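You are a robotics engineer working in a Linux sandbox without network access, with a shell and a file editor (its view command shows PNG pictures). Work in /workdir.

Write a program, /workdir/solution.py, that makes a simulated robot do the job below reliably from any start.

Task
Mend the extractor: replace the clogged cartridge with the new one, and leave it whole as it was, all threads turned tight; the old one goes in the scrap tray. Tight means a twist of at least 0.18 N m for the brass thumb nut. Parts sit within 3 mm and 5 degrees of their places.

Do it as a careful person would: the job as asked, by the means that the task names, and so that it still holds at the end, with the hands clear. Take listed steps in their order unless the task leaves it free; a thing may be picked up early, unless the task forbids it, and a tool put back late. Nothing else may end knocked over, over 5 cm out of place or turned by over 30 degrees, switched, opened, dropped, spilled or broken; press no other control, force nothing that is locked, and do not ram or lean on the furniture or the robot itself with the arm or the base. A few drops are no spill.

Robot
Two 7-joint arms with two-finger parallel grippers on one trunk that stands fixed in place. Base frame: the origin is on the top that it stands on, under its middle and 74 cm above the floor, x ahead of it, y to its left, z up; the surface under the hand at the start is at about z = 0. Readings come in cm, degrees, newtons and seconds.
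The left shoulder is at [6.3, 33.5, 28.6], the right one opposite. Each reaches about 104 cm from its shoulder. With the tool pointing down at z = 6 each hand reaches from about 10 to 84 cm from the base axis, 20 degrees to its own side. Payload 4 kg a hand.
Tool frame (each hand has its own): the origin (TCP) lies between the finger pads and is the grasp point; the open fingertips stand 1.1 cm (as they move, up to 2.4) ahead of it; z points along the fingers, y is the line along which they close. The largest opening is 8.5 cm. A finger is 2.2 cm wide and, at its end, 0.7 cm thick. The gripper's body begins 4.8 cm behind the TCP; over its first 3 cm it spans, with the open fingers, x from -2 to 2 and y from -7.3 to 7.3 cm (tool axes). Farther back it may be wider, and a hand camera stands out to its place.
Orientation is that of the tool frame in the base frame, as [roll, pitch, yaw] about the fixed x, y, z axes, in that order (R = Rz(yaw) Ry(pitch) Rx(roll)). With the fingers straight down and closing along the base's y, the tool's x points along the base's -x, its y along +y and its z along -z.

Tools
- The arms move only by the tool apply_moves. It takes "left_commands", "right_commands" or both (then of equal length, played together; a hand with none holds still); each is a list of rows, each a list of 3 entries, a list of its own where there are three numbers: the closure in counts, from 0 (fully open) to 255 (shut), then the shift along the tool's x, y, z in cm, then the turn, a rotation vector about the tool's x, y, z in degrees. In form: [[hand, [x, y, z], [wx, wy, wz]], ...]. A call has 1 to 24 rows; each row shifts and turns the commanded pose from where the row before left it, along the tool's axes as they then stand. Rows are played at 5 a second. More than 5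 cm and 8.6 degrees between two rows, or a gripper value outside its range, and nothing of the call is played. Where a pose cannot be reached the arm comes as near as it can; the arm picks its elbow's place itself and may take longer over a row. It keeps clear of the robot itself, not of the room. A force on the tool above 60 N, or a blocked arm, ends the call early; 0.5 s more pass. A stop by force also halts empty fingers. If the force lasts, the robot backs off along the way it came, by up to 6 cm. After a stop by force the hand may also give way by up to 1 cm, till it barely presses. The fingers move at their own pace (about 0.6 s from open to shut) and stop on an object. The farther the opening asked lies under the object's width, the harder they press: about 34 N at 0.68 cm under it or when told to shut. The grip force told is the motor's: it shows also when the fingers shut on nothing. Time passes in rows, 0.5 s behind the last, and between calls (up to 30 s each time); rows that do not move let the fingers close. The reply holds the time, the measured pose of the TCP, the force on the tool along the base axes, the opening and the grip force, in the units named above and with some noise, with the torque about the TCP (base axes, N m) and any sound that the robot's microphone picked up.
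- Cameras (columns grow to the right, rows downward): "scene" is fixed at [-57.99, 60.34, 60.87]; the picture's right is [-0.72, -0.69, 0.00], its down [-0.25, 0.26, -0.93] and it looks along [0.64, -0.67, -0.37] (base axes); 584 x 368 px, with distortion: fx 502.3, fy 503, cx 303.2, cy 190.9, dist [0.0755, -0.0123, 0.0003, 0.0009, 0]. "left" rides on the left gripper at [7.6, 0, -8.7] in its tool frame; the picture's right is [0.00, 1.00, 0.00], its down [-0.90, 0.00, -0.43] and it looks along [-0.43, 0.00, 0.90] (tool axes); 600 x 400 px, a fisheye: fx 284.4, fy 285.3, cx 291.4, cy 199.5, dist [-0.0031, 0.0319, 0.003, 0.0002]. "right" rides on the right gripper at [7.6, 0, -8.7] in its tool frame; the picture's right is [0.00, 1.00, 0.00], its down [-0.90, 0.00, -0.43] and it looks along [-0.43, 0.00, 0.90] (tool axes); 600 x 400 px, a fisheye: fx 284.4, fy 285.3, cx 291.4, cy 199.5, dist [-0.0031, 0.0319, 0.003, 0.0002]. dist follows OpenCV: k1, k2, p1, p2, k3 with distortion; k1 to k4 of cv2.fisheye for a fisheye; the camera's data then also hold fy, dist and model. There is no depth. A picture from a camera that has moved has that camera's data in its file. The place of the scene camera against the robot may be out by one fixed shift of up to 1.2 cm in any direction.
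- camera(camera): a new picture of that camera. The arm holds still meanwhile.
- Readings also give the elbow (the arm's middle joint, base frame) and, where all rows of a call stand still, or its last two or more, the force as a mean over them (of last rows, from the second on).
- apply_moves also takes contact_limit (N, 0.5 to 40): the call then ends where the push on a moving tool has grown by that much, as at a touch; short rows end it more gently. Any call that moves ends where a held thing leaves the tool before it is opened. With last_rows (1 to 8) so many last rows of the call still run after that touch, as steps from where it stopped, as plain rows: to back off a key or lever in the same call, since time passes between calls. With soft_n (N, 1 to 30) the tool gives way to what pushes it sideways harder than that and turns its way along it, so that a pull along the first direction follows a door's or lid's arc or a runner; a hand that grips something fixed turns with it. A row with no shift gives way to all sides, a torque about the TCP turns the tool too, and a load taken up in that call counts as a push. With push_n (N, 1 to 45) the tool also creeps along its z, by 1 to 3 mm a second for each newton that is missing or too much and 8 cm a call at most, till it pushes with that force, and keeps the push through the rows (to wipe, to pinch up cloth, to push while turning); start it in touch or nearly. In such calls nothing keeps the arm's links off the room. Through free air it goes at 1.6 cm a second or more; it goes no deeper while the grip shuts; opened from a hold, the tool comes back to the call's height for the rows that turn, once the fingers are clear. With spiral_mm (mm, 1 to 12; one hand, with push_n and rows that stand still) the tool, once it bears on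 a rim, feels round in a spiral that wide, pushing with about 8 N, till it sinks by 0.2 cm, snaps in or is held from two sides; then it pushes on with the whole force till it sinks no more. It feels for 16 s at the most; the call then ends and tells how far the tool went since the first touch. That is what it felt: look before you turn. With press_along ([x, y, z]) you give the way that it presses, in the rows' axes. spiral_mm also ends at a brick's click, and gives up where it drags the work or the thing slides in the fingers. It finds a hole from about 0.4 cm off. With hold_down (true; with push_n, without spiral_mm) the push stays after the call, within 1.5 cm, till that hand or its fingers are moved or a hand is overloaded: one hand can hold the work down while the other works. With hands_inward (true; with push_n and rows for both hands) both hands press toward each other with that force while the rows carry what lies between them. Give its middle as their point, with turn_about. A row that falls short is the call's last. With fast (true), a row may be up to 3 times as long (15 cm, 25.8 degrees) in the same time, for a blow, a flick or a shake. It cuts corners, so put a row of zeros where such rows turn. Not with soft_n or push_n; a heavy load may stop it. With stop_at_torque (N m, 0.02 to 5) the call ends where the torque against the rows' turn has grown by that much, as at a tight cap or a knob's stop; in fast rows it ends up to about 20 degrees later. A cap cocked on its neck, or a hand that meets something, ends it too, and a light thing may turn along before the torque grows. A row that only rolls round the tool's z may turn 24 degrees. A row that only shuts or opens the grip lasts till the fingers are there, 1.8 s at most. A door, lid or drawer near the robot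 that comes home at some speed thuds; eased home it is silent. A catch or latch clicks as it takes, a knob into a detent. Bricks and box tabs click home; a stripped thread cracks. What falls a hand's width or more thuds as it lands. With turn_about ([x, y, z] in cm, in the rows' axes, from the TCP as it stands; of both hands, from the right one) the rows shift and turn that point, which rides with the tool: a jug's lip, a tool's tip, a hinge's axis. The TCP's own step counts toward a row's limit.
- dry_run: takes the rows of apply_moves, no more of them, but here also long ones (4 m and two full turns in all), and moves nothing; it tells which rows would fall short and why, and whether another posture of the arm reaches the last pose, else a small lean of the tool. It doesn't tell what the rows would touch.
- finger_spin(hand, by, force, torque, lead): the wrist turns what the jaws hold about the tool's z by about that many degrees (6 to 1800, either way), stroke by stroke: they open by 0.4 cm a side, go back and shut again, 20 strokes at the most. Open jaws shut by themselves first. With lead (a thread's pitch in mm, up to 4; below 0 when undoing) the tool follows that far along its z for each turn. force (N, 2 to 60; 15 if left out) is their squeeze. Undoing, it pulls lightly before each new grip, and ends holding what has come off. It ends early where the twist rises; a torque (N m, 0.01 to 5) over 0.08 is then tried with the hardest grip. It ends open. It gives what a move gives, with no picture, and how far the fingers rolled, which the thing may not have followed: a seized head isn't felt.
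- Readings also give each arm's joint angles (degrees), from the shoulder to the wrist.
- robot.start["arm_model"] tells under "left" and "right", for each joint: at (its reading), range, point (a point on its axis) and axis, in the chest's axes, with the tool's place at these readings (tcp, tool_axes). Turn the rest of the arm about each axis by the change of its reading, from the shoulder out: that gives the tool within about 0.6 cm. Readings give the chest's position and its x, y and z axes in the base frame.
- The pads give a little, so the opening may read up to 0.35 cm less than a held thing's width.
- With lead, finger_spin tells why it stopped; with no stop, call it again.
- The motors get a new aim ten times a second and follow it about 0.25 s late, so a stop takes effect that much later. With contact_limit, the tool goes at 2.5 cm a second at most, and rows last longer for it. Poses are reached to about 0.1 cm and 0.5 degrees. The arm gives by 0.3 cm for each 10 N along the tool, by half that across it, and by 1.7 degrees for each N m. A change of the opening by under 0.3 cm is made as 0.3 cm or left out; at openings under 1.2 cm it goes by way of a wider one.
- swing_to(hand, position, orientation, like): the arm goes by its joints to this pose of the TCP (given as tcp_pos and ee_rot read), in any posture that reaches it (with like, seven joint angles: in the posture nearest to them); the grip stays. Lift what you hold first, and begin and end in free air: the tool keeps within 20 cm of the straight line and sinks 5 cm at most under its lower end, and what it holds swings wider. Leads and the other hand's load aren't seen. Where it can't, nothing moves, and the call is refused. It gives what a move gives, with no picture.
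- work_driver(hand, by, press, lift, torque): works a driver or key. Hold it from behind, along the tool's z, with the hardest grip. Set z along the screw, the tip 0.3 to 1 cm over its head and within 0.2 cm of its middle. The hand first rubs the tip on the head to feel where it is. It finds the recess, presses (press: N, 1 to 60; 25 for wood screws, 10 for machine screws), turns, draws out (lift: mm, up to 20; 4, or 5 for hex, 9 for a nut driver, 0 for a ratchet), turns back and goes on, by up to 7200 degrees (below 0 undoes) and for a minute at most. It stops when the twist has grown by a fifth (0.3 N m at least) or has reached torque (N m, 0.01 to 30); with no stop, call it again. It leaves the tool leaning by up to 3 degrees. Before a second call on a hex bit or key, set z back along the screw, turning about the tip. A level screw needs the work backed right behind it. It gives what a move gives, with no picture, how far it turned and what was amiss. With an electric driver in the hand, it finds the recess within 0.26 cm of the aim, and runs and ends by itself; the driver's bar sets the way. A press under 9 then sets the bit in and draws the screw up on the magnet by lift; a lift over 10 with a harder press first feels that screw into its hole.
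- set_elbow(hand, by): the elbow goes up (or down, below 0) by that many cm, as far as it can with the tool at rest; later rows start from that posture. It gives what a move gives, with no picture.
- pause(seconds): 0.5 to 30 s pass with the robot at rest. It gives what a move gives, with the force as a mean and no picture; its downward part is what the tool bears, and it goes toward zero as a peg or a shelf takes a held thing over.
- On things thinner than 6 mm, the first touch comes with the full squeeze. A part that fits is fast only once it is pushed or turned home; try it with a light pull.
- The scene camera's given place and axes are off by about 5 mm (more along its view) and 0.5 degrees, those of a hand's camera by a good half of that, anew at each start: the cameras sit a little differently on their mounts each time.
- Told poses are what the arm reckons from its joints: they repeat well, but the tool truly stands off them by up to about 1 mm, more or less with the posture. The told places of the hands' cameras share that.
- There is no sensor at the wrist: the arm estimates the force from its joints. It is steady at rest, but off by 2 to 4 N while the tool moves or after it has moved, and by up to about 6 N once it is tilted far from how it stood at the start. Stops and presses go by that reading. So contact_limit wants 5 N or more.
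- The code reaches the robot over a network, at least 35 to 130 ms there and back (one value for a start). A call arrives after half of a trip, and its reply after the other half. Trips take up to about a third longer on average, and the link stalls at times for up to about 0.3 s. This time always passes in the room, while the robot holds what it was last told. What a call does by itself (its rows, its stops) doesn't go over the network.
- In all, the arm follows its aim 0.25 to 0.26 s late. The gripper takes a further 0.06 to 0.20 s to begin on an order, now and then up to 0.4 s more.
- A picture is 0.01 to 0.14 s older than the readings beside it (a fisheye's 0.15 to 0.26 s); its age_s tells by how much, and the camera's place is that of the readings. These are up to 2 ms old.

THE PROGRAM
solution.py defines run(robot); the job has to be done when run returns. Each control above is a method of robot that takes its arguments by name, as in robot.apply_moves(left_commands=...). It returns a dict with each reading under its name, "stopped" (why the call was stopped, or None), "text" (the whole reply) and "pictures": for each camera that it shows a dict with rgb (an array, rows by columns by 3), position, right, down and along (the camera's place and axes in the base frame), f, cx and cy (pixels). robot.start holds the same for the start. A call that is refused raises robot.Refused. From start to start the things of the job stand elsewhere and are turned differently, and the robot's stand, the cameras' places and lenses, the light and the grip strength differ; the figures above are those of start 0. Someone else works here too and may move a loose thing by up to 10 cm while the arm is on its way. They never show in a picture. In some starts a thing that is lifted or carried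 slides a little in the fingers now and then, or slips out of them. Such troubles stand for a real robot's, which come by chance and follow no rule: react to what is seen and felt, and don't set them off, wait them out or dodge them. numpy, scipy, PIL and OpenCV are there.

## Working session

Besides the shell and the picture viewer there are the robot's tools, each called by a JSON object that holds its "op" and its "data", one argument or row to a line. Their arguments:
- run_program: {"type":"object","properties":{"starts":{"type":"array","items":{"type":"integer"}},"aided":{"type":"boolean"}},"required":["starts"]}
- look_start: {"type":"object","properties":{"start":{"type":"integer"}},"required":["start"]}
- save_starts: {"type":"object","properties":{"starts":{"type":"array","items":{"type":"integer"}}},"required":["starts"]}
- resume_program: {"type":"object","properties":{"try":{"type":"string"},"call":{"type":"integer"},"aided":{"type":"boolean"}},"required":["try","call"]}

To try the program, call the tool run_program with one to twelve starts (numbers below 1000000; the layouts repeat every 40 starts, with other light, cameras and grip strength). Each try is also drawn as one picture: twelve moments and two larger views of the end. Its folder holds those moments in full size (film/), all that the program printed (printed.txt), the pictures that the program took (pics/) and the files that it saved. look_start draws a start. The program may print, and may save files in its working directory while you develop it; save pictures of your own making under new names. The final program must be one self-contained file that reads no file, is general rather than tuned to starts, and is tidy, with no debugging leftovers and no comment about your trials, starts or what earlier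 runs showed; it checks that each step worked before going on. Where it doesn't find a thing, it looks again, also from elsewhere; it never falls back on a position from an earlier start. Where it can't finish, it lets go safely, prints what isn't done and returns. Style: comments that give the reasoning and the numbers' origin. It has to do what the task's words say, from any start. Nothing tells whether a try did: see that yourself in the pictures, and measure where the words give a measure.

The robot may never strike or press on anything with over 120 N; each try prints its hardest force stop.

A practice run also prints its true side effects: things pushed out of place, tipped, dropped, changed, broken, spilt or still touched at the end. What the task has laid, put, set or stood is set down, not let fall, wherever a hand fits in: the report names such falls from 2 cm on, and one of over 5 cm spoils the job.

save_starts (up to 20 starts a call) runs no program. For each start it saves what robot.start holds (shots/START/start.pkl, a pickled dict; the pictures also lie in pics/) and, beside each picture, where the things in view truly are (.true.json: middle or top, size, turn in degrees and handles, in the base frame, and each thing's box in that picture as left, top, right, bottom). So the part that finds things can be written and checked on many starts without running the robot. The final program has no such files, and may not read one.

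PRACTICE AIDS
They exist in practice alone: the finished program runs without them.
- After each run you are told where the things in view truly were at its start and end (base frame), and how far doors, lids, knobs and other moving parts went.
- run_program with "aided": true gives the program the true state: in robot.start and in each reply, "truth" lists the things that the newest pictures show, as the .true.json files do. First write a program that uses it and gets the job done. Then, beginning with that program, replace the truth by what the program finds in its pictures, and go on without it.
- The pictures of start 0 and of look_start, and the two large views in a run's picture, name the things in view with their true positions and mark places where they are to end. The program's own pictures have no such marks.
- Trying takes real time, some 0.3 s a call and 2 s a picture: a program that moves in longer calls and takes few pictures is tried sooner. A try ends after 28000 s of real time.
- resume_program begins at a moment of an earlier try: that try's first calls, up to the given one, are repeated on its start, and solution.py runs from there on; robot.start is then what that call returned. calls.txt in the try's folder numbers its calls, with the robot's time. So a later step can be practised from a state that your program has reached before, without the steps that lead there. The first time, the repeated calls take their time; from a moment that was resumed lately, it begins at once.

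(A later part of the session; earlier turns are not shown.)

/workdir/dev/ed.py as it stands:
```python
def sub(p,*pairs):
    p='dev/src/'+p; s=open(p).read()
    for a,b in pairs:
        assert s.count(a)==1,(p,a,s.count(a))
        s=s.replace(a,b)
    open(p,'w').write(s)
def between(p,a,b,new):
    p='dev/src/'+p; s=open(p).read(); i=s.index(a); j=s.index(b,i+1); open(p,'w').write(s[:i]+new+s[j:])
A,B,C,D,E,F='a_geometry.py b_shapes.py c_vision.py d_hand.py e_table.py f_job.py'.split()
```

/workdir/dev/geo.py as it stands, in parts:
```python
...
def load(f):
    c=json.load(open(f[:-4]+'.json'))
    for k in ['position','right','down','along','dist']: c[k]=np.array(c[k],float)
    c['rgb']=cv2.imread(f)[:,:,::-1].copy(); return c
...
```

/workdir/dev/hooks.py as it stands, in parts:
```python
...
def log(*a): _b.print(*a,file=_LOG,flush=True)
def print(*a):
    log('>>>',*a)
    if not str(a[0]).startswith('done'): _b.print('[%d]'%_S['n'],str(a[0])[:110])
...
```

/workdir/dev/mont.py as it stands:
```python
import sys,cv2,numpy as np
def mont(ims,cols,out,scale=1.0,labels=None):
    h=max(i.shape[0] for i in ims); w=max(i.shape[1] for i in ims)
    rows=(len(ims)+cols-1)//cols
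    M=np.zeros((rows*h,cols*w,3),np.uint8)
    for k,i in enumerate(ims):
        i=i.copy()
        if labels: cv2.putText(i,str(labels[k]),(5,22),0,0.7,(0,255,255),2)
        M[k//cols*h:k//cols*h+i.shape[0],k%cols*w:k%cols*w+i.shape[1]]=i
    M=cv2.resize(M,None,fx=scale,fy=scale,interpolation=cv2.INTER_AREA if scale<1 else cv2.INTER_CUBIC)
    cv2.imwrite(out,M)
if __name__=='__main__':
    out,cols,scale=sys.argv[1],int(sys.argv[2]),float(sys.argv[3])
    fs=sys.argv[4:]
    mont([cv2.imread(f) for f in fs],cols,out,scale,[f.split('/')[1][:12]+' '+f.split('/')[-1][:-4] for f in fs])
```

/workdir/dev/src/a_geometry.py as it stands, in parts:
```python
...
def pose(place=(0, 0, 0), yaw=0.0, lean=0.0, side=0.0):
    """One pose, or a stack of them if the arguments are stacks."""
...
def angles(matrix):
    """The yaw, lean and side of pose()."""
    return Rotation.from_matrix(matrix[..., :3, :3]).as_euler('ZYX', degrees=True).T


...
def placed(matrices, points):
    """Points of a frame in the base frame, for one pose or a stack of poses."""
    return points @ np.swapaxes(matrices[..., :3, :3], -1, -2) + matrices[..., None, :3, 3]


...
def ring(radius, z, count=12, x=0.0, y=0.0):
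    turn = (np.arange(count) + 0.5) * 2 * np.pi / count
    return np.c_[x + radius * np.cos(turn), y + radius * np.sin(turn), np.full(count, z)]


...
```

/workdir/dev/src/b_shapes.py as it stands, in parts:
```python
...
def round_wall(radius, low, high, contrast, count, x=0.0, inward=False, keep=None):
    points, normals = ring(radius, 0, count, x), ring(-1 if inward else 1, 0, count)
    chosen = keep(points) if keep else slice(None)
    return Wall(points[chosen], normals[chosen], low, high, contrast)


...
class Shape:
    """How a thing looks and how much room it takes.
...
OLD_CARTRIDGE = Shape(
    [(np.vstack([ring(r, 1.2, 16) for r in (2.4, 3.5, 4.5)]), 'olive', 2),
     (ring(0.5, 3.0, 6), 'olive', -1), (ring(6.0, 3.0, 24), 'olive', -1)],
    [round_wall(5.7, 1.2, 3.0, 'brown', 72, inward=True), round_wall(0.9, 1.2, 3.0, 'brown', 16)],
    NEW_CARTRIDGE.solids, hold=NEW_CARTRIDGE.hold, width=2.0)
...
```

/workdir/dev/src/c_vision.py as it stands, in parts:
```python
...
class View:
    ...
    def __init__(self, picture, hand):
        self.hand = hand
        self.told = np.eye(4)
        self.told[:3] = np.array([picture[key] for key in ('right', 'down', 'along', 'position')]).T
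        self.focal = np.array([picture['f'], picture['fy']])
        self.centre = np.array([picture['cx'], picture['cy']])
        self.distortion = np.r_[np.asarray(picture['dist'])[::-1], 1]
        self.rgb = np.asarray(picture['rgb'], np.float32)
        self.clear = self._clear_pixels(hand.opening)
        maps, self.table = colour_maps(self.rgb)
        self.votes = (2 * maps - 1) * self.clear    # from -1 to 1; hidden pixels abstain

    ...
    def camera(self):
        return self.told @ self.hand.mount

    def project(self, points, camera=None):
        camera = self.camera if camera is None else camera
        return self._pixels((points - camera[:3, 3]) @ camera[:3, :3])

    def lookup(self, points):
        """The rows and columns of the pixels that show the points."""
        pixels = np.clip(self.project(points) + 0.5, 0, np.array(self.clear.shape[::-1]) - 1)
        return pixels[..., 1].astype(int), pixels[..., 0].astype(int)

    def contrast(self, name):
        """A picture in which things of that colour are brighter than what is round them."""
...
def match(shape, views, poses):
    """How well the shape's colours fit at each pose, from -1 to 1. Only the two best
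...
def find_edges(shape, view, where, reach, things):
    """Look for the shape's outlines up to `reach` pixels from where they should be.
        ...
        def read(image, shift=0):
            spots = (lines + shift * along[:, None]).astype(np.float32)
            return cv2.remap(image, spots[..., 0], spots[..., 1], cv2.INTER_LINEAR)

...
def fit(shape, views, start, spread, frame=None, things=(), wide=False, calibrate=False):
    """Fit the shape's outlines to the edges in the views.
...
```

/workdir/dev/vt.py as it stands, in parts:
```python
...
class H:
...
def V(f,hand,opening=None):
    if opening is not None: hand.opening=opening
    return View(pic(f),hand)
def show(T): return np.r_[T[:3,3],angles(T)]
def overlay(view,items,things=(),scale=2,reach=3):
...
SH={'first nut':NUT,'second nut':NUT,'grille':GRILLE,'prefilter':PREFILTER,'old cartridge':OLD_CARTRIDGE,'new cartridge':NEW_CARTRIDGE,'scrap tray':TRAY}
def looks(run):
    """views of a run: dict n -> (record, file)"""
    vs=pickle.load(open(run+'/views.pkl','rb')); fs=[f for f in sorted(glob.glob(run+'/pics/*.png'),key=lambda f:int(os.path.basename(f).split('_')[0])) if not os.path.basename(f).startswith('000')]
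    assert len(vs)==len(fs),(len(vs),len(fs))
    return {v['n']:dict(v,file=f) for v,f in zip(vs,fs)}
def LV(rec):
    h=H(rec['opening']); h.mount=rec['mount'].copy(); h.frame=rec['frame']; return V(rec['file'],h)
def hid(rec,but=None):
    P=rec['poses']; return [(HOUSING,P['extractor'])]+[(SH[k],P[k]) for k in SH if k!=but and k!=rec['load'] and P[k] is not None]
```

```bash
cd /workdir; f=runs/017_start17/log.txt; awk '$1==159{f=1} f' $f | head -62 | cut -c1-175
```

```text
  159 r apply n12 c255  t279 [ 30.07 -34.2    9.54  42.     2.    -0.2 ] F [-2.3, 0.8, 1.5] Mz 0.09 w 2.44 39.3 el69 q7 33 
  160 r apply n2 c255  t280 [ 30.04 -34.19   9.88  42.     2.    -0.2 ] F [-3.2, 2.5, 0.7] Mz -0.08 w 2.44 38.8 el69 q7 34 
  161 r apply n4 c255 ['contact_limit'] t281 [ 30.1  -34.16  11.4   42.     2.    -0.3 ] F [-0.8, 1.3, 1.4] Mz -0.06 w 2.44 38.9 el70 q7 35 
  162 r apply n1 c255  t282 [ 30.08 -34.16  11.37  42.     2.    -0.2 ] F [-0.7, 1.3, 1.3] Mz -0.07 w 2.44 38.8 el70 q7 35 
  163 LOOK right
    fit NUT track [ 30.01 -34.29   8.68  -0.     0.37  -0.34] share 0.70 moved [-0.03 -0.08  0.04 -0.    0.37 -0.34] 
    climb NUT track [ 29.26 -34.98   8.01  -0.56   8.1   -7.37] score 0.73
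    fit NUT track [ 29.39 -34.88   7.93  -0.32   6.08  -5.51] share 0.86 moved [ 0.12  0.1  -0.07  0.24 -2.02  1.86] 
    fit NUT track [ 29.39 -34.88   7.93  -0.32   6.07  -5.5 ] share 0.86 moved [ 0.12  0.1  -0.07  0.24 -2.03  1.87] 
   = load first nut G [ -0.88  -0.06  -3.47 -42.18   4.74  -4.01] P [ 29.39 -34.88   7.93  -0.32   6.08  -5.51] TRUE [30.0, -34.2, 9.4] y-70.0 t0 ERR [-0.53 -0.61 -0.72]
# put_aside first nut on the table
   = grasp right [0 0]
   = grasp right [18.1  0. ]
  164 r apply n1 c255  t283 [ 30.08 -34.14  11.96  42.     2.    -0.2 ] F [0.0, 1.4, 1.5] Mz -0.05 w 2.44 39.2 el70 q7 36 
  165 r apply n10 c255  t286 [ 43.92 -33.99   7.27  -1.1   -6.     0.  ] F [-0.8, 0.6, 0.8] Mz 0.05 w 2.44 38.5 el66 q7 3 
  166 r apply n1 c255  t286 [ 44.08 -33.99   7.39  -1.5   -6.1    0.  ] F [-1.7, 2.2, 0.6] Mz 0.06 w 2.44 38.3 el66 q7 2 
  167 r apply n1 c255  t287 [ 44.05 -33.99   7.37  -1.5   -6.     0.  ] F [-1.7, 2.0, 0.5] Mz 0.05 w 2.44 39.3 el66 q7 2 
  168 LOOK right
    fit NUT track [ 43.62 -34.06   3.82 -43.51  -0.27   0.51] share 0.82 moved [ 0.08 -0.02 -0.01  0.   -0.55  0.5 ] 
    climb NUT track [ 43.42 -34.09   3.65 -43.51   0.62  -0.29] score 0.76
    fit NUT track [ 43.53 -34.09   3.68 -43.51   0.08   0.19] share 0.86 moved [ 0.11 -0.    0.03  0.   -0.54  0.48] 
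    fit NUT track [ 43.53 -34.09   3.68 -43.51   0.08   0.2 ] share 0.86 moved [ 0.11 -0.    0.03  0.   -0.54  0.49] 
   = load first nut G [ -0.9   -0.12  -3.62 -42.17   4.54  -3.83] P [ 43.53 -34.09   3.68 -43.51   0.08   0.19] TRUE [44.2, -34.0, 5.4] y-114.0 t8 ERR [-0.67 -0.09 -0.97]
# set_down 0
  169 r apply n8 c255 ['contact_limit'] t290 [ 44.04 -34.01   4.47  -1.5   -6.     0.  ] F [-0.8, 0.3, 3.4] Mz -0.02 w 2.44 39.1 el64 q7 3 
  170 r apply n11 c255 ['contact_limit'] t292 [ 44.13 -34.04   2.9   -1.5   -6.     0.  ] F [-0.3, 0.7, 4.1] Mz 0.03 w 2.44 38.5 el63 q7 3 
>>> the first nut finds nothing level to rest on
# let_go
  171 r apply n7 c255 ['contact_limit'] t294 [ 44.08 -34.03   5.99  -1.5   -6.1    0.  ] F [0.0, 1.4, 0.2] Mz -0.12 w 2.44 38.5 el65 q7 3 
# put_aside first nut on the table
   = grasp right [0 0]
   = grasp right [18.1  0. ]
  172 r apply n1 c255  t295 [ 44.07 -34.     7.45  -1.5   -6.1    0.  ] F [-2.6, 1.4, 2.8] Mz -0.3 w 2.44 38.6 el66 q7 2 
  173 r apply n5 c255  t297 [ 44.03 -27.94   7.5  -22.8   -6.3    0.  ] F [-1.7, -0.1, 0.9] Mz 0.09 w 2.44 38.8 el66 q7 -25 
  174 r apply n1 c255  t298 [ 44.02 -28.09   7.48 -22.4   -5.6   -0.1 ] F [-1.3, 1.9, 3.3] Mz 0.2 w 2.44 38.5 el65 q7 -24 
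  175 r apply n1 c255  t299 [ 44.01 -28.09   7.46 -22.3   -5.6   -0.1 ] F [-1.1, 2.1, 3.8] Mz 0.09 w 2.44 38.7 el65 q7 -24 
  176 LOOK right
    fit NUT track [ 43.48 -27.97   3.85 -64.34   1.55  -1.27] share 0.86 moved [ 0.02  0.02  0.07 -0.02  1.24 -1.12] 
   = load first nut G [ -0.89  -0.09  -3.54 -42.27   5.77  -4.96] P [ 43.48 -27.97   3.85 -64.34   1.55  -1.27] TRUE [44.2, -28.1, 5.5] y-135.0 t8 ERR [-0.7   0.12 -0.9 ]
# set_down 0
  177 r apply n8 c255 ['contact_limit'] t301 [ 43.98 -27.98   4.5  -22.3   -5.6   -0.1 ] F [0.4, 0.5, 1.6] Mz 0.15 w 2.44 38.7 el64 q7 -23 
  178 r apply n11 c255 ['contact_limit'] t304 [ 44.04 -28.1    2.89 -22.3   -5.6   -0.1 ] F [-0.4, 0.4, 2.9] Mz 0.16 w 2.44 38.4 el63 q7 -23 
>>> the first nut finds nothing level to rest on
  179 r apply n1 c255 ['contact_limit'] t305 [ 44.05 -28.11   3.08 -22.3   -5.7   -0.1 ] F [-1.7, 1.3, 3.3] Mz 0.04 w 2.44 39.4 el63 q7 -23 
  180 r apply n1 c130  t306 [ 44.   -28.04   3.07 -22.3   -5.7   -0.1 ] F [-1.1, 1.7, 3.5] Mz 0.06 w 4.16 0.0 el63 q7 -23 
  181 r apply n11 c130  t308 [ 44.03 -28.08  14.1  -22.3   -5.7   -0.1 ] F [-1.3, 0.3, 1.1] Mz 0.0 w 4.16 0.0 el68 q7 -27 
   = grasp right [7.6 0. ]
# locate first nut
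  182 r apply n1 c130  t309 [ 44.07 -28.02  14.69 -22.3   -5.7   -0.1 ] F [-2.1, 2.9, 2.2] Mz -0.05 w 4.16 0.1 el68 q7 -27 
  183 r apply n5 c130  t311 [ 43.49 -28.05  15.24   7.2   -0.2   -0.1 ] F [-0.2, 2.4, 2.6] Mz 0.03 w 4.16 0.0 el68 q7 3 
  184 r apply n1 c130  t312 [ 43.49 -28.03  15.23   7.6    0.     0.4 ] F [-1.4, 2.4, 1.6] Mz -0.09 w 4.16 0.0 el68 q7 4 
  185 r apply n1 c130  t312 [ 43.49 -28.03  15.24   7.6    0.     0.4 ] F [-1.3, 2.3, 1.6] Mz -0.08 w 4.16 0.1 el68 q7 4 
  186 LOOK right
>>> searching for the first nut
  187 r apply n1 c130  t313 [ 43.52 -27.97  17.05   7.6   -0.1    0.4 ] F [-1.1, 2.1, 3.8] Mz -0.12 w 4.16 0.1 el68 q7 4 
  188 r apply n6 c130  t315 [ 43.48 -27.95  16.97 -37.1    0.2   -0.3 ] F [-1.7, 1.2, 1.6] Mz 0.0 w 4.16 0.1 el68 q7 -37 
  189 r apply n1 c130  t316 [ 43.55 -28.02  17.   -37.5   -0.3    0.  ] F [-1.0, 0.4, 3.0] Mz -0.02 w 4.16 0.1 el68 q7 -38 
  190 r apply n1 c130  t316 [ 43.54 -28.03  16.97 -37.5   -0.2    0.  ] F [-1.1, 0.4, 3.1] Mz -0.01 w 4.16 0.1 el68 q7 -38 
  191 LOOK right
  192 r apply n11 c130  t319 [ 43.48 -27.97  17.02  52.6    0.    -0.1 ] F [-0.5, 0.6, 2.0] Mz 0.03 w 4.16 0.0 el68 q7 43 
  193 r apply n1 c130  t320 [ 43.48 -27.98  17.01  52.4    0.    -0.1 ] F [-0.4, 0.5, 2.0] Mz 0.03 w 4.16 0.0 el68 q7 43 
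  194 r apply n1 c130  t321 [ 43.48 -27.98  17.02  52.4    0.    -0.1 ] F [-0.5, 0.6, 2.1] Mz 0.03 w 4.16 0.1 el68 q7 43 
```

```bash
cd /workdir; cat > dev/t3.py <<'EOF'
exec(open('dev/vt.py').read())
ims=[]
for run in ('runs/017_start17','runs/017_start4'):
    L=looks(run); k=0
    for n,r in L.items():
        if r['load'] and 'nut' in r['load']:
            k+=1
            if k not in (1,2,7): continue
            v=LV(r); c=[t for t in r['truth'] if 'nut' in t['name']]
            t=min(c,key=lambda t:np.linalg.norm(t['centre']-r['frame'][:3,3]))
            print(run,n,r['opening'],show(r['frame']),t['centre'],t['yaw'],t['tilt'],t.get('size'),'inhand',placed(np.linalg.inv(r['frame']),np.array([t['centre']]))[0])
            T=pose(np.array(t['centre'])-(0,0,.75))
            im=cv2.resize(v.rgb[:,:,::-1].astype(np.uint8),None,fx=4,fy=4,interpolation=cv2.INTER_CUBIC)
            for p in v.project(placed(T,np.vstack([ring(1.3,1.5,24),ring(1.3,0,24),ring(.3,1.5,8)]))): cv2.circle(im,tuple(((p+.5)*4).astype(int).tolist()),1,(255,0,255),-1)
            c=((v.project(np.array(t['centre']))+.5)*4).astype(int); ims.append(im[c[1]-230:c[1]+230,c[0]-230:c[0]+230])
cv2.imwrite('dev/m1.png',np.vstack([np.hstack(ims[:3]),np.hstack(ims[3:6])]) if len(ims)>=6 else np.hstack(ims))
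EOF
python3 dev/t3.py
```

```text
runs/017_start17 163 2.44 [ 30.08 -34.16  11.37  42.     2.    -0.2 ] [30.0, -34.2, 9.4] -70.0 0 [2.7, 2.7, 1.5] inhand [-0.02  0.03 -1.97]
runs/017_start17 168 2.44 [ 44.05 -33.99   7.37  -1.5   -6.     0.  ] [44.2, -34.0, 5.4] -114.0 8 [2.7, 2.7, 1.5] inhand [-0.06 -0.01 -1.97]
runs/017_start17 627 2.65 [ 42.54 -21.93   7.05  16.7   -9.5    0.2 ] [43.0, -21.8, 5.2] -155.0 9 [2.7, 2.7, 1.5] inhand [ 0.17 -0.01 -1.9 ]
runs/017_start4 165 2.43 [29.96  5.83 11.49 -3.6   0.3  -0.3 ] [30.0, 5.8, 9.5] -71.0 0 [2.7, 2.7, 1.5] inhand [ 0.05 -0.02 -1.99]
runs/017_start4 169 2.43 [ 15.52   3.57   6.68 -72.    -1.6    0.  ] [15.5, 3.5, 4.7] -139.0 2 [2.7, 2.7, 1.5] inhand [ 0.01 -0.04 -1.98]
runs/017_start4 406 2.43 [ 38.05  40.99   6.67  13.9  -12.7   -0.1 ] [38.5, 41.1, 4.7] -98.0 13 [2.7, 2.7, 1.5] inhand [ 0.02  0.   -2.02]
```

View /workdir/dev/m1.png

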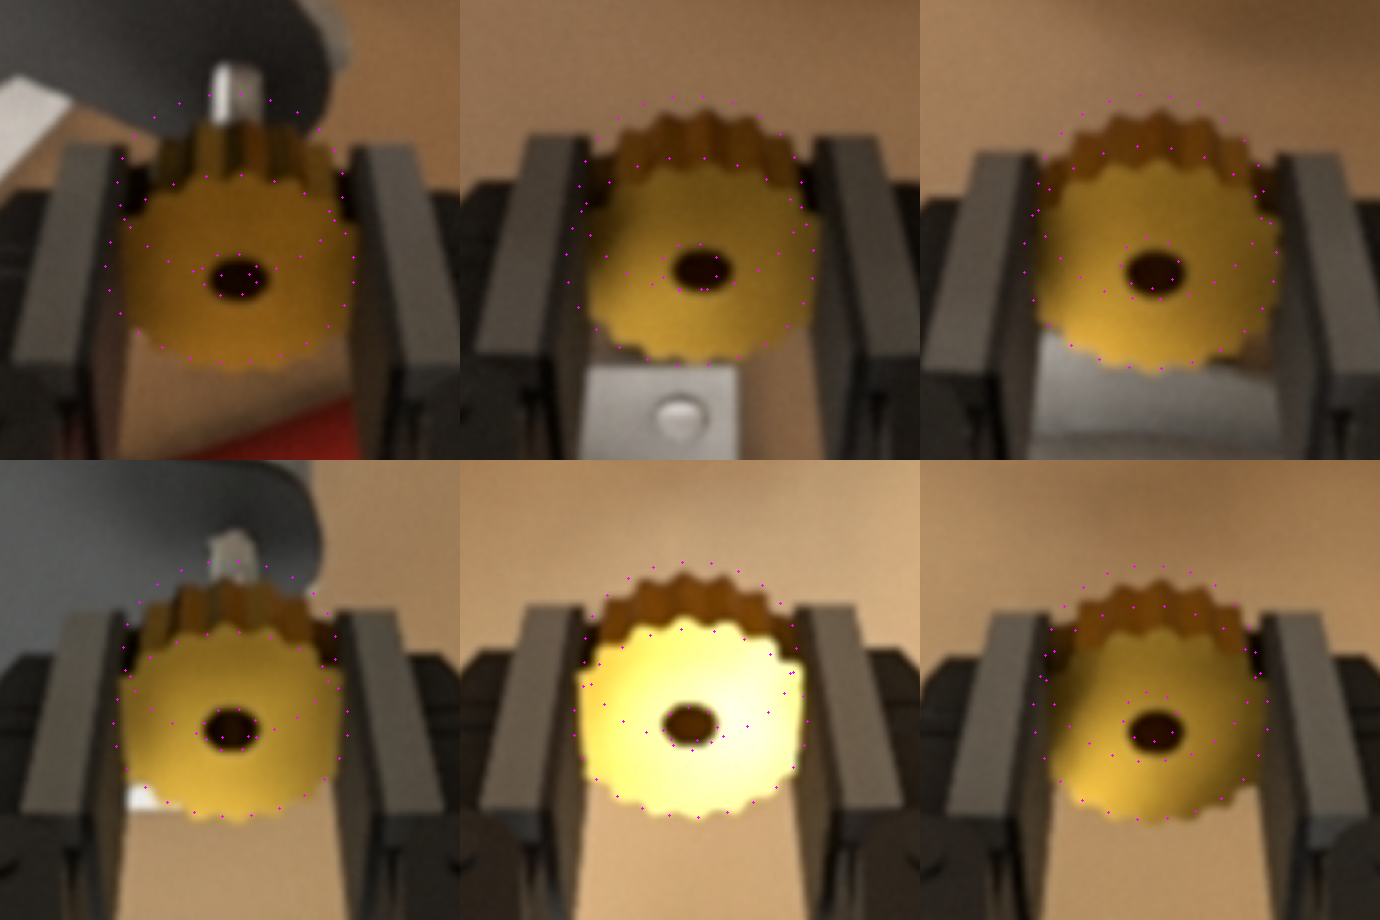

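```bash
cd /workdir; cat > dev/t3.py <<'EOF'
exec(open('dev/vt.py').read())
c=[]
for run in ('runs/017_start17','runs/017_start4','runs/016_start17','runs/016_start4'):
    L=looks(run)
    for n,r in L.items():
        cam=np.array(json.load(open(r['file'][:-4]+'.json'))['position'])
        for t in r['truth']:
            if 'nut' in t['name']:
                d=cam-t['centre']; D=np.linalg.norm(d); el=np.degrees(np.arcsin(d[2]/D))
                c.append((el+D*.8,el,D,run,n,t,r))
c.sort(key=lambda x:x[0]); ims=[];seen=set()
for _,el,D,run,n,t,r in c:
    key=(run,tuple(t['centre']),round(el))
    if key in seen: continue
    seen.add(key)
    v=LV(r); p=v.project(np.array(t['centre'],float))
    if not v.clear[v.lookup(np.array(t['centre'],float))] or p.min()<26 or p[0]>570 or p[1]>370: continue
    x,y=p.astype(int); im=cv2.resize(v.rgb[y-24:y+24,x-24:x+24,::-1].astype(np.uint8),None,fx=6,fy=6,interpolation=cv2.INTER_CUBIC)
    cv2.putText(im,'el%.0f D%.0f z%.1f t%s'%(el,D,t['centre'][2],t['tilt']),(2,14),0,.5,(255,255,255)); ims.append(im)
    if len(ims)==15: break
cv2.imwrite('dev/m1.png',np.vstack([np.hstack(ims[k:k+5]) for k in (0,5,10)]))
print(set((run,t['tilt']) for _,el,D,run,n,t,r in c if t['tilt']>20))
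EOF
python3 dev/t3.py; grep -l "180" runs/01[34]*/printed.txt
```

```text
{('runs/017_start4', 45)}
runs/013_start26/printed.txt
```

View /workdir/dev/m1.png

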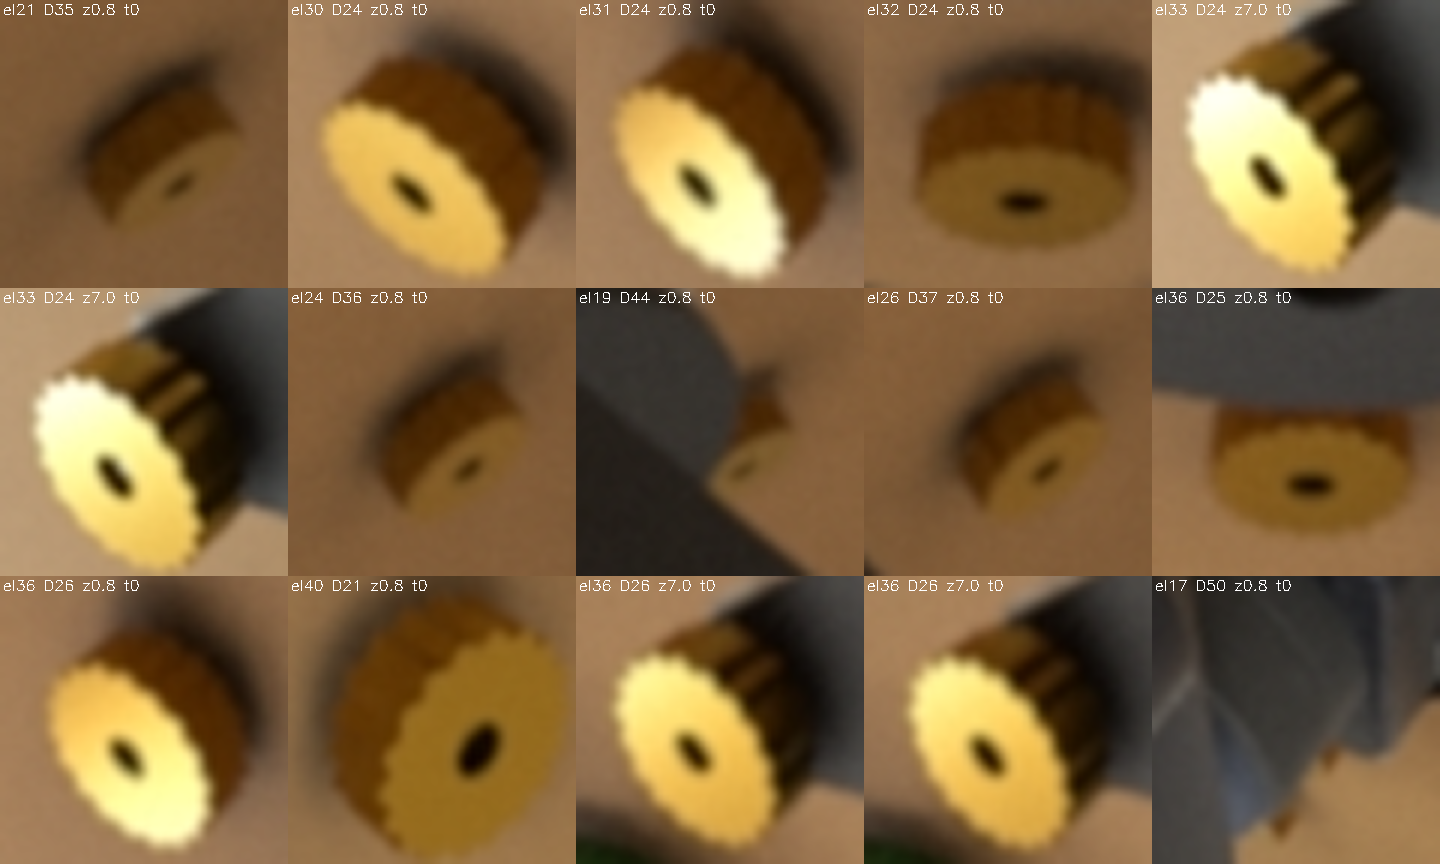

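```bash
cd /workdir; grep -n "180" runs/013_start26/printed.txt | cut -c1-200 | tail -5; ls runs/013_start26/pics runs/013_start26/film | tr '\n' ' '; ls runs/014_start26 runs/014_start26/pics | tr '\n' ' '; grep -ln "'tilt': 1[0-9][0-9]\| t180\|tilt 180" runs/*/printed.txt runs/*/log.txt 2>/dev/null; ls shots | tr '\n' ' '
```

```text
1:off [0. 0.] [27.5, -46.3, 0.8] 180 [ 24.28 -39.69  10.49] [0.4, 0.0, 0.7]
runs/013_start26/film: 00_0s.png 01_7s.png 02_12s.png 03_18s.png 04_24s.png 05_97s.png 06_167s.png 07_238s.png 08_296s.png 09_312s.png 10_329s.png 11_341s.png  runs/013_start26/pics: 000_left.json 000_left.png 000_right.json 000_right.png 000_scene.json 000_scene.png 016_left.json 016_left.png 025_left.json 025_left.png 028_left.json 028_left.png 031_left.json 031_left.png 034_left.json 034_left.png 036_left.json 036_left.png 043_left.json 043_left.png 051_left.json 051_left.png 053_left.json 053_left.png 055_left.json 055_left.png 076_left.json 076_left.png runs/014_start26: calls.txt film film.png log.txt pics printed.txt solution.py  runs/014_start26/pics: 000_left.json 000_left.png 000_right.json 000_right.png 000_scene.json 000_scene.png 016_left.json 016_left.png 023_left.json 023_left.png 027_left.json 027_left.png 049_left.json 049_left.png 087_left.json 087_left.png 090_left.json 090_left.png 093_left.json 093_left.png 095_left.json 095_left.png 099_left.json 099_left.png 101_left.json 101_left.png 105_left.json 105_left.png 107_left.json 107_left.png 110_left.json 110_left.png 112_left.json 112_left.png 115_left.json 115_left.png 122_left.json 122_left.png 129_left.json 129_left.png 132_left.json 132_left.png 136_left.json 136_left.png 154_left.json 154_left.png 193_left.json 193_left.png 207_left.json 207_left.png 211_left.json 211_left.png runs/015_start17/log.txt
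runs/015_start4/log.txt
0 1 10 11 12 13 14 15 16 17 18 19 2 20 21 22 23 24 25 26 27 28 29 3 30 31 32 33 34 35 36 37 38 39 4 5 6 7 8 9 
```

```bash
cd /workdir; cat > dev/t3.py <<'EOF'
exec(open('dev/vt.py').read())
ims=[]
def crop(f,P,s=30):
    v=V(f,H(4)); x,y=v.project(np.array(P,float)).astype(int); x=np.clip(x,s,600-s); y=np.clip(y,s,400-s)
    ims.append(cv2.resize(v.rgb[y-s:y+s,x-s:x+s,::-1].astype(np.uint8),(300,300),interpolation=cv2.INTER_CUBIC))
crop('runs/013_start26/pics/076_left.png',[27.5,-46.3,.8])
L=looks('runs/017_start4')
for n,r in L.items():
    for t in r['truth']:
        if 'nut' in t['name'] and t['tilt']>20 and len(ims)<4: crop(r['file'],t['centre'],45); print(n,t)
while len(ims)<4: ims.append(np.zeros((300,300,3),np.uint8))
top=np.hstack(ims)
im=cv2.imread('runs/017_start4/pics/000_left.png')[90:330,0:600][::-1,::-1]
cv2.imwrite('dev/m1.png',np.vstack([top,cv2.resize(im,None,fx=2,fy=2,interpolation=cv2.INTER_CUBIC)]))
EOF
python3 dev/t3.py; cat runs/013_start26/printed.txt | head
```

```text
217 {'name': 'brass thumb nut', 'centre': [37.0, -7.8, 4.6], 'size': [2.7, 2.7, 1.5], 'yaw': -140.0, 'tilt': 45, 'foot_top_z': [2.7, 6.4]}
off [0. 0.] [27.5, -46.3, 0.8] 180 [ 24.28 -39.69  10.49] [0.4, 0.0, 0.7]
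['fingers rolled: 0.0', 'strokes: 0', 'stopped: the jaws are shut, and hold nothing']
```

View /workdir/dev/m1.png

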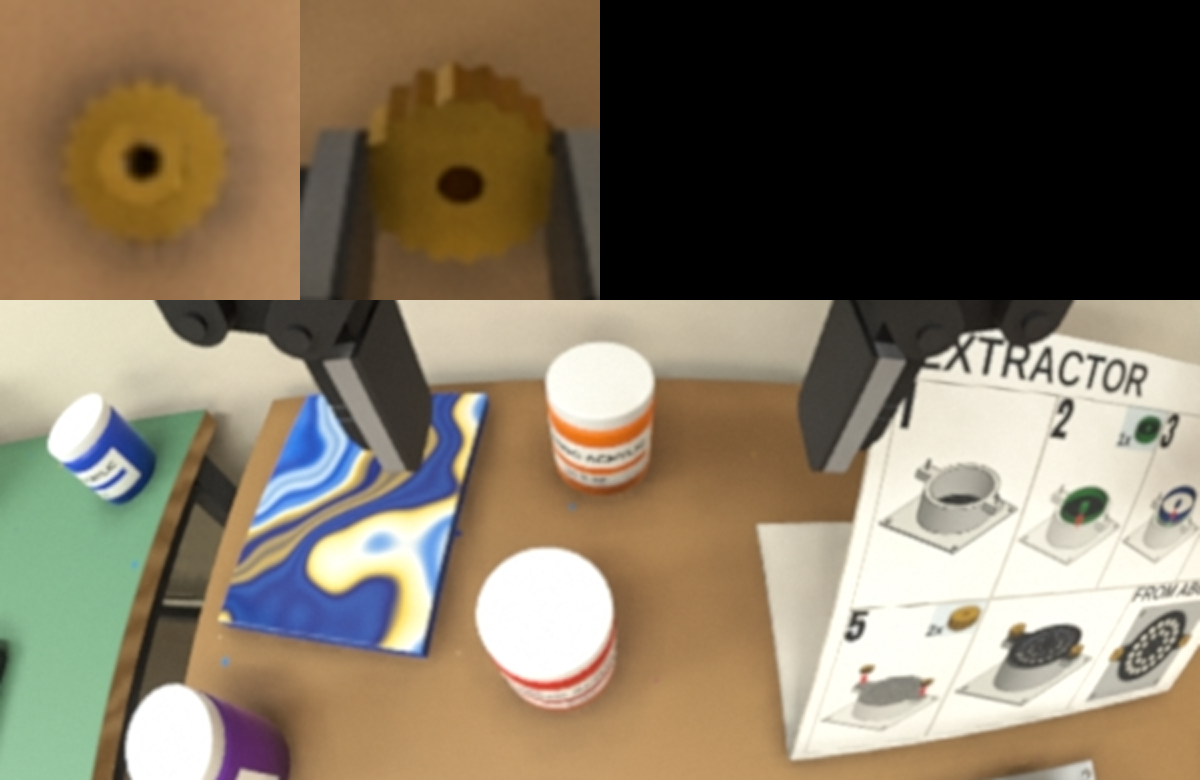

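```bash
cd /workdir; python3 - <<'EOF'
exec(open('dev/ed.py').read())
between(B,"NUT = Shape(","# A nut that stands on its rim","""# A knurled head, 1 high and 2.5 across the middle of its teeth, on a narrow collar of 0.5.
NUT = Shape(
    [(ring(0.6, 1.5, 8), 'brass', 1), (ring(1.05, 1.5), 'brass', 1.5),
     (ring(2.0, 1.2, 16), 'brass', -2.2), (ring(0.05, 1.5, 2), 'brass', -0.3)],
    [round_wall(1.25, 0.5, 1.5, 'brass', 32), round_wall(0.3, 1.5, 1.5, 'light', 16, inward=True)],
    [(0, 0, 1.35, 1.5)], hold=1.0, width=2.55)
""")
EOF
cat > dev/t4.py <<'EOF'
# per-wall residuals (cm) and shares for the part looked at in each look
exec(open('dev/vt.py').read())
KEY={'first nut':'nut','second nut':'nut','grille':'grille','prefilter':'prefilter','old cartridge':'clogged','new cartridge':'new'}
want=sys.argv[1]
for run in sys.argv[2:]:
  L=looks(run); last=None
  for n,r in L.items():
    if r['poses']['extractor'] is None: continue
    tip=placed(r['frame'],np.array([[0,0,-8.]]))[0]
    for t in r['truth']:
        if want not in t['name'] or 'centre' not in t or np.linalg.norm(t['centre']-tip)>(8 if want=='nut' else 9): continue
        name=min([k for k in KEY if KEY[k]==want],key=lambda k:np.linalg.norm(r['poses'][k][:3,3]-t['centre']))
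        sh=SH[name]; h=max(s[3] for s in sh.solids)
        held=np.linalg.norm(t['centre']-r['frame'][:3,3])<3.5
        if t['tilt']>1 and not (held and t['tilt']<20): continue
        z=t['centre'][2]-h/2
        if not held: z=min([0,.4,3.4,5.7,6.2,z+.12],key=lambda a:abs(a-z))
        T=pose(np.r_[t['centre'][:2],z],t['yaw'])
        if held and t['tilt']>1: T=pose(t['centre'],angles(r['frame'])[0],np.sign(angles(r['frame'])[1])*t['tilt'])@pose((0,0,-h/2))
        key=(tuple(t['centre']),tuple(np.round(r['frame'][:3,3])))
        if key==last: continue
        last=key
        v=LV(r); things=[] if held else hid(r,name)
        T2,q=fit(sh,[v],T,(.5,.5,0,0,0,4 if sh.period else 0),things=things)
        res=[]
        for w in sh.walls[:3]:
            s1=Shape([(np.zeros((1,3)),'red',1)],[w],sh.solids)
            loc,px,ac,ok=find_edges(s1,v,T2,4,things)
            if len(loc)==0: res.append('-'); continue
            P=placed(T2,loc); d=((px-v.project(P))*ac).sum(1)*np.linalg.norm(P-v.camera[:3,3],axis=1)/285
            lo=loc[:,2]<w.high-.01
            res.append('%d/%d top%+.2f foot%+.2f'%(ok.sum(),len(ok),np.median(d[ok&~lo]) if (ok&~lo).any() else np.nan,np.median(d[ok&lo]) if (ok&lo).any() else np.nan))
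        print(run[5:],n,'H' if held else ' ','z%.1f d%.0f'%(z,np.linalg.norm(v.camera[:3,3]-t['centre'])),'q%.2f m%.2f'%(q,match(sh,[v],T2[None])[0]),(T2-T)[:2,3],' | '.join(res))
EOF
python3 dev/t4.py nut runs/017_start17 runs/017_start4 2>&1 | awk 'NR%2==1' | head -50; python3 dev/t4.py clogged runs/017_start17 runs/017_start4
```

```text
017_start17 35   z6.2 d19 q0.60 m1.00 [ 0.1  -0.08] 32/32 top+0.08 foot+nan | 16/16 top-0.05 foot+nan
017_start17 47   z6.2 d24 q0.92 m1.00 [-0.14 -0.11] 32/32 top+0.00 foot-0.04 | 16/16 top+0.09 foot+nan
017_start17 163 H z8.7 d13 q0.82 m0.62 [ 0.01 -0.11] 17/17 top+0.05 foot+0.07 | 16/16 top-0.00 foot+nan
017_start17 176 H z4.8 d13 q0.71 m0.65 [ 0.01 -0.12] 17/17 top+0.12 foot+0.04 | 16/16 top+0.00 foot+nan
017_start17 199   z6.2 d24 q0.65 m0.99 [-0.04 -0.14] 32/32 top+0.13 foot+0.10 | 14/16 top+0.01 foot+nan
017_start17 317 H z8.6 d13 q0.59 m0.57 [ 0.02 -0.19] 17/17 top+0.08 foot+0.08 | 16/16 top-0.01 foot+nan
017_start17 330   z0.0 d24 q0.94 m0.88 [ 0.08 -0.1 ] 32/32 top+0.08 foot+0.06 | 16/16 top+0.04 foot+nan
017_start17 615   z0.0 d17 q0.77 m0.96 [-0.09 -0.16] 32/32 top+0.04 foot-0.04 | 16/16 top+0.01 foot+nan
017_start17 627 H z4.5 d12 q0.86 m0.67 [ 0.   -0.06] 18/18 top+0.04 foot+0.05 | 16/16 top-0.00 foot+nan
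017_start17 645   z0.0 d24 q0.85 m0.88 [-0.01 -0.11] 32/32 top+0.10 foot+0.04 | 16/16 top+0.04 foot+nan
017_start17 669 H z1.5 d13 q0.74 m0.65 [ 0.02 -0.11] 18/18 top+0.06 foot+0.08 | 16/16 top-0.01 foot+nan
017_start17 679 H z4.0 d13 q0.70 m0.65 [-0.03 -0.04] 17/17 top+0.07 foot+0.03 | 16/16 top-0.00 foot+nan
017_start17 694   z0.0 d17 q0.83 m1.00 [0. 0.] 31/32 top+0.06 foot-0.04 | 16/16 top+0.01 foot+nan
017_start17 706 H z4.0 d13 q0.65 m0.65 [-0.04 -0.12] 17/17 top+0.08 foot+0.03 | 16/16 top-0.00 foot+nan
017_start17 719   z0.0 d25 q0.94 m0.88 [ 0.04 -0.05] 32/32 top+0.07 foot+0.05 | 16/16 top+0.04 foot+nan
017_start17 730 H z1.5 d13 q0.64 m0.65 [ 0.05 -0.1 ] 17/17 top+0.11 foot+0.04 | 16/16 top-0.00 foot+nan
017_start17 744   z0.0 d24 q0.94 m0.88 [-0.04 -0.06] 32/32 top+0.09 foot+0.04 | 16/16 top+0.02 foot+nan
017_start17 752   z0.0 d17 q0.73 m1.00 [-0.06 -0.04] 32/32 top+0.06 foot-0.07 | 16/16 top+0.01 foot+nan
017_start17 779   z0.0 d17 q0.81 m0.95 [ 0.03 -0.05] 31/32 top+0.05 foot-0.03 | 16/16 top+0.02 foot+nan
017_start17 793 H z4.0 d13 q0.76 m0.65 [ 0.02 -0.13] 18/18 top+0.08 foot+0.03 | 16/16 top-0.00 foot+nan
017_start17 806   z0.0 d24 q0.92 m0.88 [-0.02 -0.1 ] 32/32 top+0.07 foot+0.05 | 16/16 top+0.04 foot+nan
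017_start17 835   z0.0 d17 q0.79 m1.00 [-0.01 -0.08] 31/32 top+0.05 foot-0.03 | 16/16 top+0.02 foot+nan
017_start17 852 H z4.2 d13 q0.73 m0.65 [ 0.08 -0.08] 16/16 top+0.07 foot+0.04 | 16/16 top+0.00 foot+nan
017_start17 870   z0.0 d24 q0.83 m0.88 [-0.  -0.1] 32/32 top+0.05 foot+0.08 | 16/16 top+0.04 foot+nan
017_start17 896 H z1.5 d13 q0.68 m0.65 [ 0.04 -0.13] 18/18 top+0.09 foot+0.02 | 16/16 top-0.00 foot+nan
017_start17 910   z0.0 d24 q0.85 m0.88 [-0.03 -0.13] 32/32 top+0.07 foot+0.06 | 16/16 top+0.03 foot+nan
017_start17 918   z0.0 d17 q0.75 m0.88 [-0.04 -0.08] 31/32 top+0.07 foot-0.00 | 16/16 top+0.01 foot+nan
017_start17 956 H z1.5 d13 q0.68 m0.62 [-0.   -0.12] 17/17 top+0.08 foot+0.04 | 16/16 top-0.00 foot+nan
017_start17 969 H z4.5 d13 q0.76 m0.62 [-0.   -0.11] 17/17 top+0.07 foot+0.03 | 16/16 top-0.00 foot+nan
017_start17 992   z0.0 d17 q0.71 m0.88 [-0.06 -0.09] 30/32 top+0.07 foot-0.01 | 16/16 top+0.02 foot+nan
017_start17 1005 H z4.2 d13 q0.85 m0.65 [ 0.07 -0.12] 16/16 top+0.04 foot+0.04 | 16/16 top-0.00 foot+nan
017_start4 37   z6.2 d22 q0.69 m0.99 [ 0.   -0.03] 32/32 top+0.02 foot+0.03 | 16/16 top+0.04 foot+nan
017_start4 49   z6.2 d25 q0.58 m0.79 [ 0.02 -0.09] 32/32 top+0.12 foot+0.16 | 13/16 top+0.00 foot+nan
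017_start4 165 H z8.8 d13 q0.88 m0.61 [ 0.01 -0.01] 17/17 top+0.06 foot+0.04 | 16/16 top-0.00 foot+nan
017_start4 177 H z4.5 d13 q0.76 m0.71 [-0.02 -0.11] 17/17 top+0.07 foot+0.04 | 16/16 top-0.00 foot+nan
017_start4 200   z0.0 d18 q0.77 m0.88 [-0.05 -0.08] 32/32 top+0.07 foot+0.03 | 16/16 top+0.01 foot+nan
017_start4 258   z0.0 d19 q0.69 m0.42 [-0.04 -0.06] 32/32 top+0.03 foot-0.13 | 16/16 top+0.04 foot+nan
017_start4 289   z6.2 d18 q0.46 m0.88 [-0.12  0.08] 30/32 top+0.03 foot-0.01 | 16/16 top+0.14 foot+nan
017_start4 406 H z4.0 d13 q0.79 m0.67 [-0.02 -0.07] 17/17 top+0.07 foot+0.04 | 16/16 top-0.01 foot+nan
017_start4 646   z0.0 d25 q0.81 m0.88 [ 0.04 -0.05] 32/32 top+0.04 foot+0.06 | 16/16 top+0.04 foot+nan
017_start4 658   z0.0 d25 q0.79 m0.88 [ 0.02 -0.07] 32/32 top+0.06 foot+0.05 | 16/16 top+0.04 foot+nan
017_start4 670   z0.0 d25 q0.85 m0.88 [ 0.05 -0.05] 32/32 top+0.06 foot+0.06 | 16/16 top+0.03 foot+nan
017_start4 682   z0.0 d25 q0.81 m0.82 [ 0.02 -0.06] 32/32 top+0.08 foot+0.09 | 16/16 top+0.05 foot+nan
017_start4 694   z0.0 d25 q0.85 m0.88 [ 0.05 -0.05] 32/32 top+0.07 foot+0.07 | 16/16 top+0.04 foot+nan
017_start4 706   z0.0 d25 q0.88 m0.88 [ 0.03 -0.06] 32/32 top+0.04 foot+0.07 | 16/16 top+0.03 foot+nan
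017_start4 718   z0.0 d25 q0.79 m0.86 [ 0.02 -0.07] 32/32 top+0.07 foot+0.06 | 16/16 top+0.04 foot+nan
017_start4 730   z0.0 d25 q0.83 m0.71 [ 0.01 -0.12] 32/32 top+0.11 foot+0.05 | 16/16 top+0.05 foot+nan
017_start4 742   z0.0 d25 q0.83 m0.88 [ 0.05 -0.03] 32/32 top+0.06 foot+0.05 | 16/16 top+0.03 foot+nan
017_start4 754   z0.0 d25 q0.83 m0.88 [ 0.05 -0.06] 32/32 top+0.07 foot+0.07 | 16/16 top+0.03 foot+nan
017_start4 766   z0.0 d25 q0.85 m0.88 [ 0.05 -0.04] 32/32 top+0.05 foot+0.05 | 16/16 top+0.04 foot+nan
017_start17 378   z0.4 d18 q0.10 m0.02 [-0.01  0.07] 14/55 top+0.00 foot-0.15 | 0/16 top+nan foot+nan
017_start17 395   z0.4 d24 q0.62 m0.49 [-0.03 -0.15] 40/72 top-0.02 foot-0.02 | 16/16 top+0.01 foot+0.04
017_start17 399   z0.4 d17 q0.49 m0.71 [ 0.1  -0.12] 23/49 top+nan foot-0.05 | 14/16 top-0.01 foot+0.02
017_start17 406   z0.4 d24 q0.57 m0.42 [-0.04 -0.16] 35/72 top+nan foot-0.02 | 16/16 top+0.01 foot+0.07
017_start17 411   z0.4 d24 q0.68 m0.25 [-0.04 -0.12] 44/72 top+0.01 foot-0.02 | 16/16 top-0.00 foot+0.04
017_start17 419   z0.4 d17 q0.43 m0.72 [ 0.1  -0.14] 15/48 top+nan foot-0.04 | 13/16 top-0.00 foot+0.04
017_start17 426   z0.4 d24 q0.59 m0.49 [-0.04 -0.17] 36/72 top+0.05 foot-0.01 | 16/16 top+0.00 foot+0.06
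017_start17 431   z0.4 d24 q0.73 m0.32 [-0.04 -0.14] 49/72 top-0.00 foot-0.02 | 16/16 top+0.01 foot+0.06
017_start17 439   z0.4 d17 q0.50 m0.68 [ 0.08 -0.09] 19/48 top+0.02 foot-0.05 | 15/16 top+0.00 foot+0.01
017_start17 446   z0.4 d24 q0.60 m0.45 [-0.03 -0.14] 37/72 top+nan foot-0.01 | 16/16 top+0.03 foot+0.06
017_start17 450   z0.4 d17 q0.55 m0.67 [ 0.06 -0.11] 25/48 top+0.04 foot-0.03 | 13/16 top-0.00 foot+0.03
017_start17 458 H z6.4 d13 q0.40 m0.49 [ 0.04 -0.15] 29/52 top+0.01 foot-0.06 | 4/10 top-0.13 foot+nan
017_start17 463 H z4.1 d13 q0.37 m0.65 [-0.08 -0.08] 32/52 top+0.00 foot-0.02 | 0/9 top+nan foot+nan
017_start17 467 H z4.1 d13 q0.44 m0.63 [ 0.01 -0.06] 38/52 top+0.00 foot-0.04 | 1/9 top-0.08 foot+nan
017_start17 471 H z4.2 d13 q0.64 m0.66 [-0.02 -0.11] 41/52 top+0.00 foot-0.03 | 0/9 top+nan foot+nan
017_start17 480   z0.4 d24 q0.81 m0.99 [ 0.03 -0.06] 35/43 top-0.29 foot-0.04 | 16/16 top+0.02 foot+0.05
017_start4 466   z0.4 d18 q0.16 m-0.03 [-0.06  0.08] 21/60 top-0.01 foot-0.21 | 0/16 top+nan foot+nan
017_start4 487   z0.4 d25 q0.85 m0.68 [-0.03 -0.02] 60/72 top+0.01 foot-0.01 | 16/16 top+0.04 foot+0.07
017_start4 491   z0.4 d18 q0.83 m0.68 [ 0.   -0.08] 42/54 top-0.00 foot-0.03 | 16/16 top+0.01 foot+0.06
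017_start4 498 H z6.6 d14 q0.68 m0.55 [-0.05  0.  ] 43/52 top-0.00 foot-0.05 | 5/10 top-0.10 foot+nan
017_start4 506 H z4.1 d14 q0.73 m0.65 [-0.04 -0.08] 46/52 top+0.00 foot-0.03 | 4/9 top-0.09 foot+nan
017_start4 510 H z4.1 d14 q0.71 m0.62 [-0.06 -0.  ] 45/52 top+0.01 foot-0.03 | 5/10 top-0.10 foot+nan
017_start4 520   z0.4 d25 q0.89 m0.77 [-0.01 -0.03] 36/47 top-0.30 foot-0.01 | 16/16 top+0.06 foot+0.07
```

```bash
cd /workdir; cat > dev/t3.py <<'EOF'
exec(open('dev/vt.py').read())
ims=[]
for run,n in (('runs/017_start17',399),('runs/017_start17',463),('runs/017_start17',480),('runs/017_start4',491)):
    L=looks(run); r=L[n]; v=LV(r)
    T=r['frame']@r['grasp'] if r['load'] else r['poses']['old cartridge']
    a=overlay(v,[(OLD_CARTRIDGE,T)],[] if r['load'] else hid(r,'old cartridge'),scale=1)[20:380,125:475]
    c=np.log((v.rgb[...,0]+6)/(v.rgb[...,1]+6)); c=np.clip(c*400,0,255).astype(np.uint8)[20:380,125:475]
    d=np.clip(v.contrast('brown')*3+128,0,255).astype(np.uint8)[20:380,125:475]
    ims.append(np.vstack([a,np.dstack([c]*3),np.dstack([d]*3)]))
cv2.imwrite('dev/m1.png',np.hstack(ims))
EOF
python3 dev/t3.py
```

```text
(no output)
```

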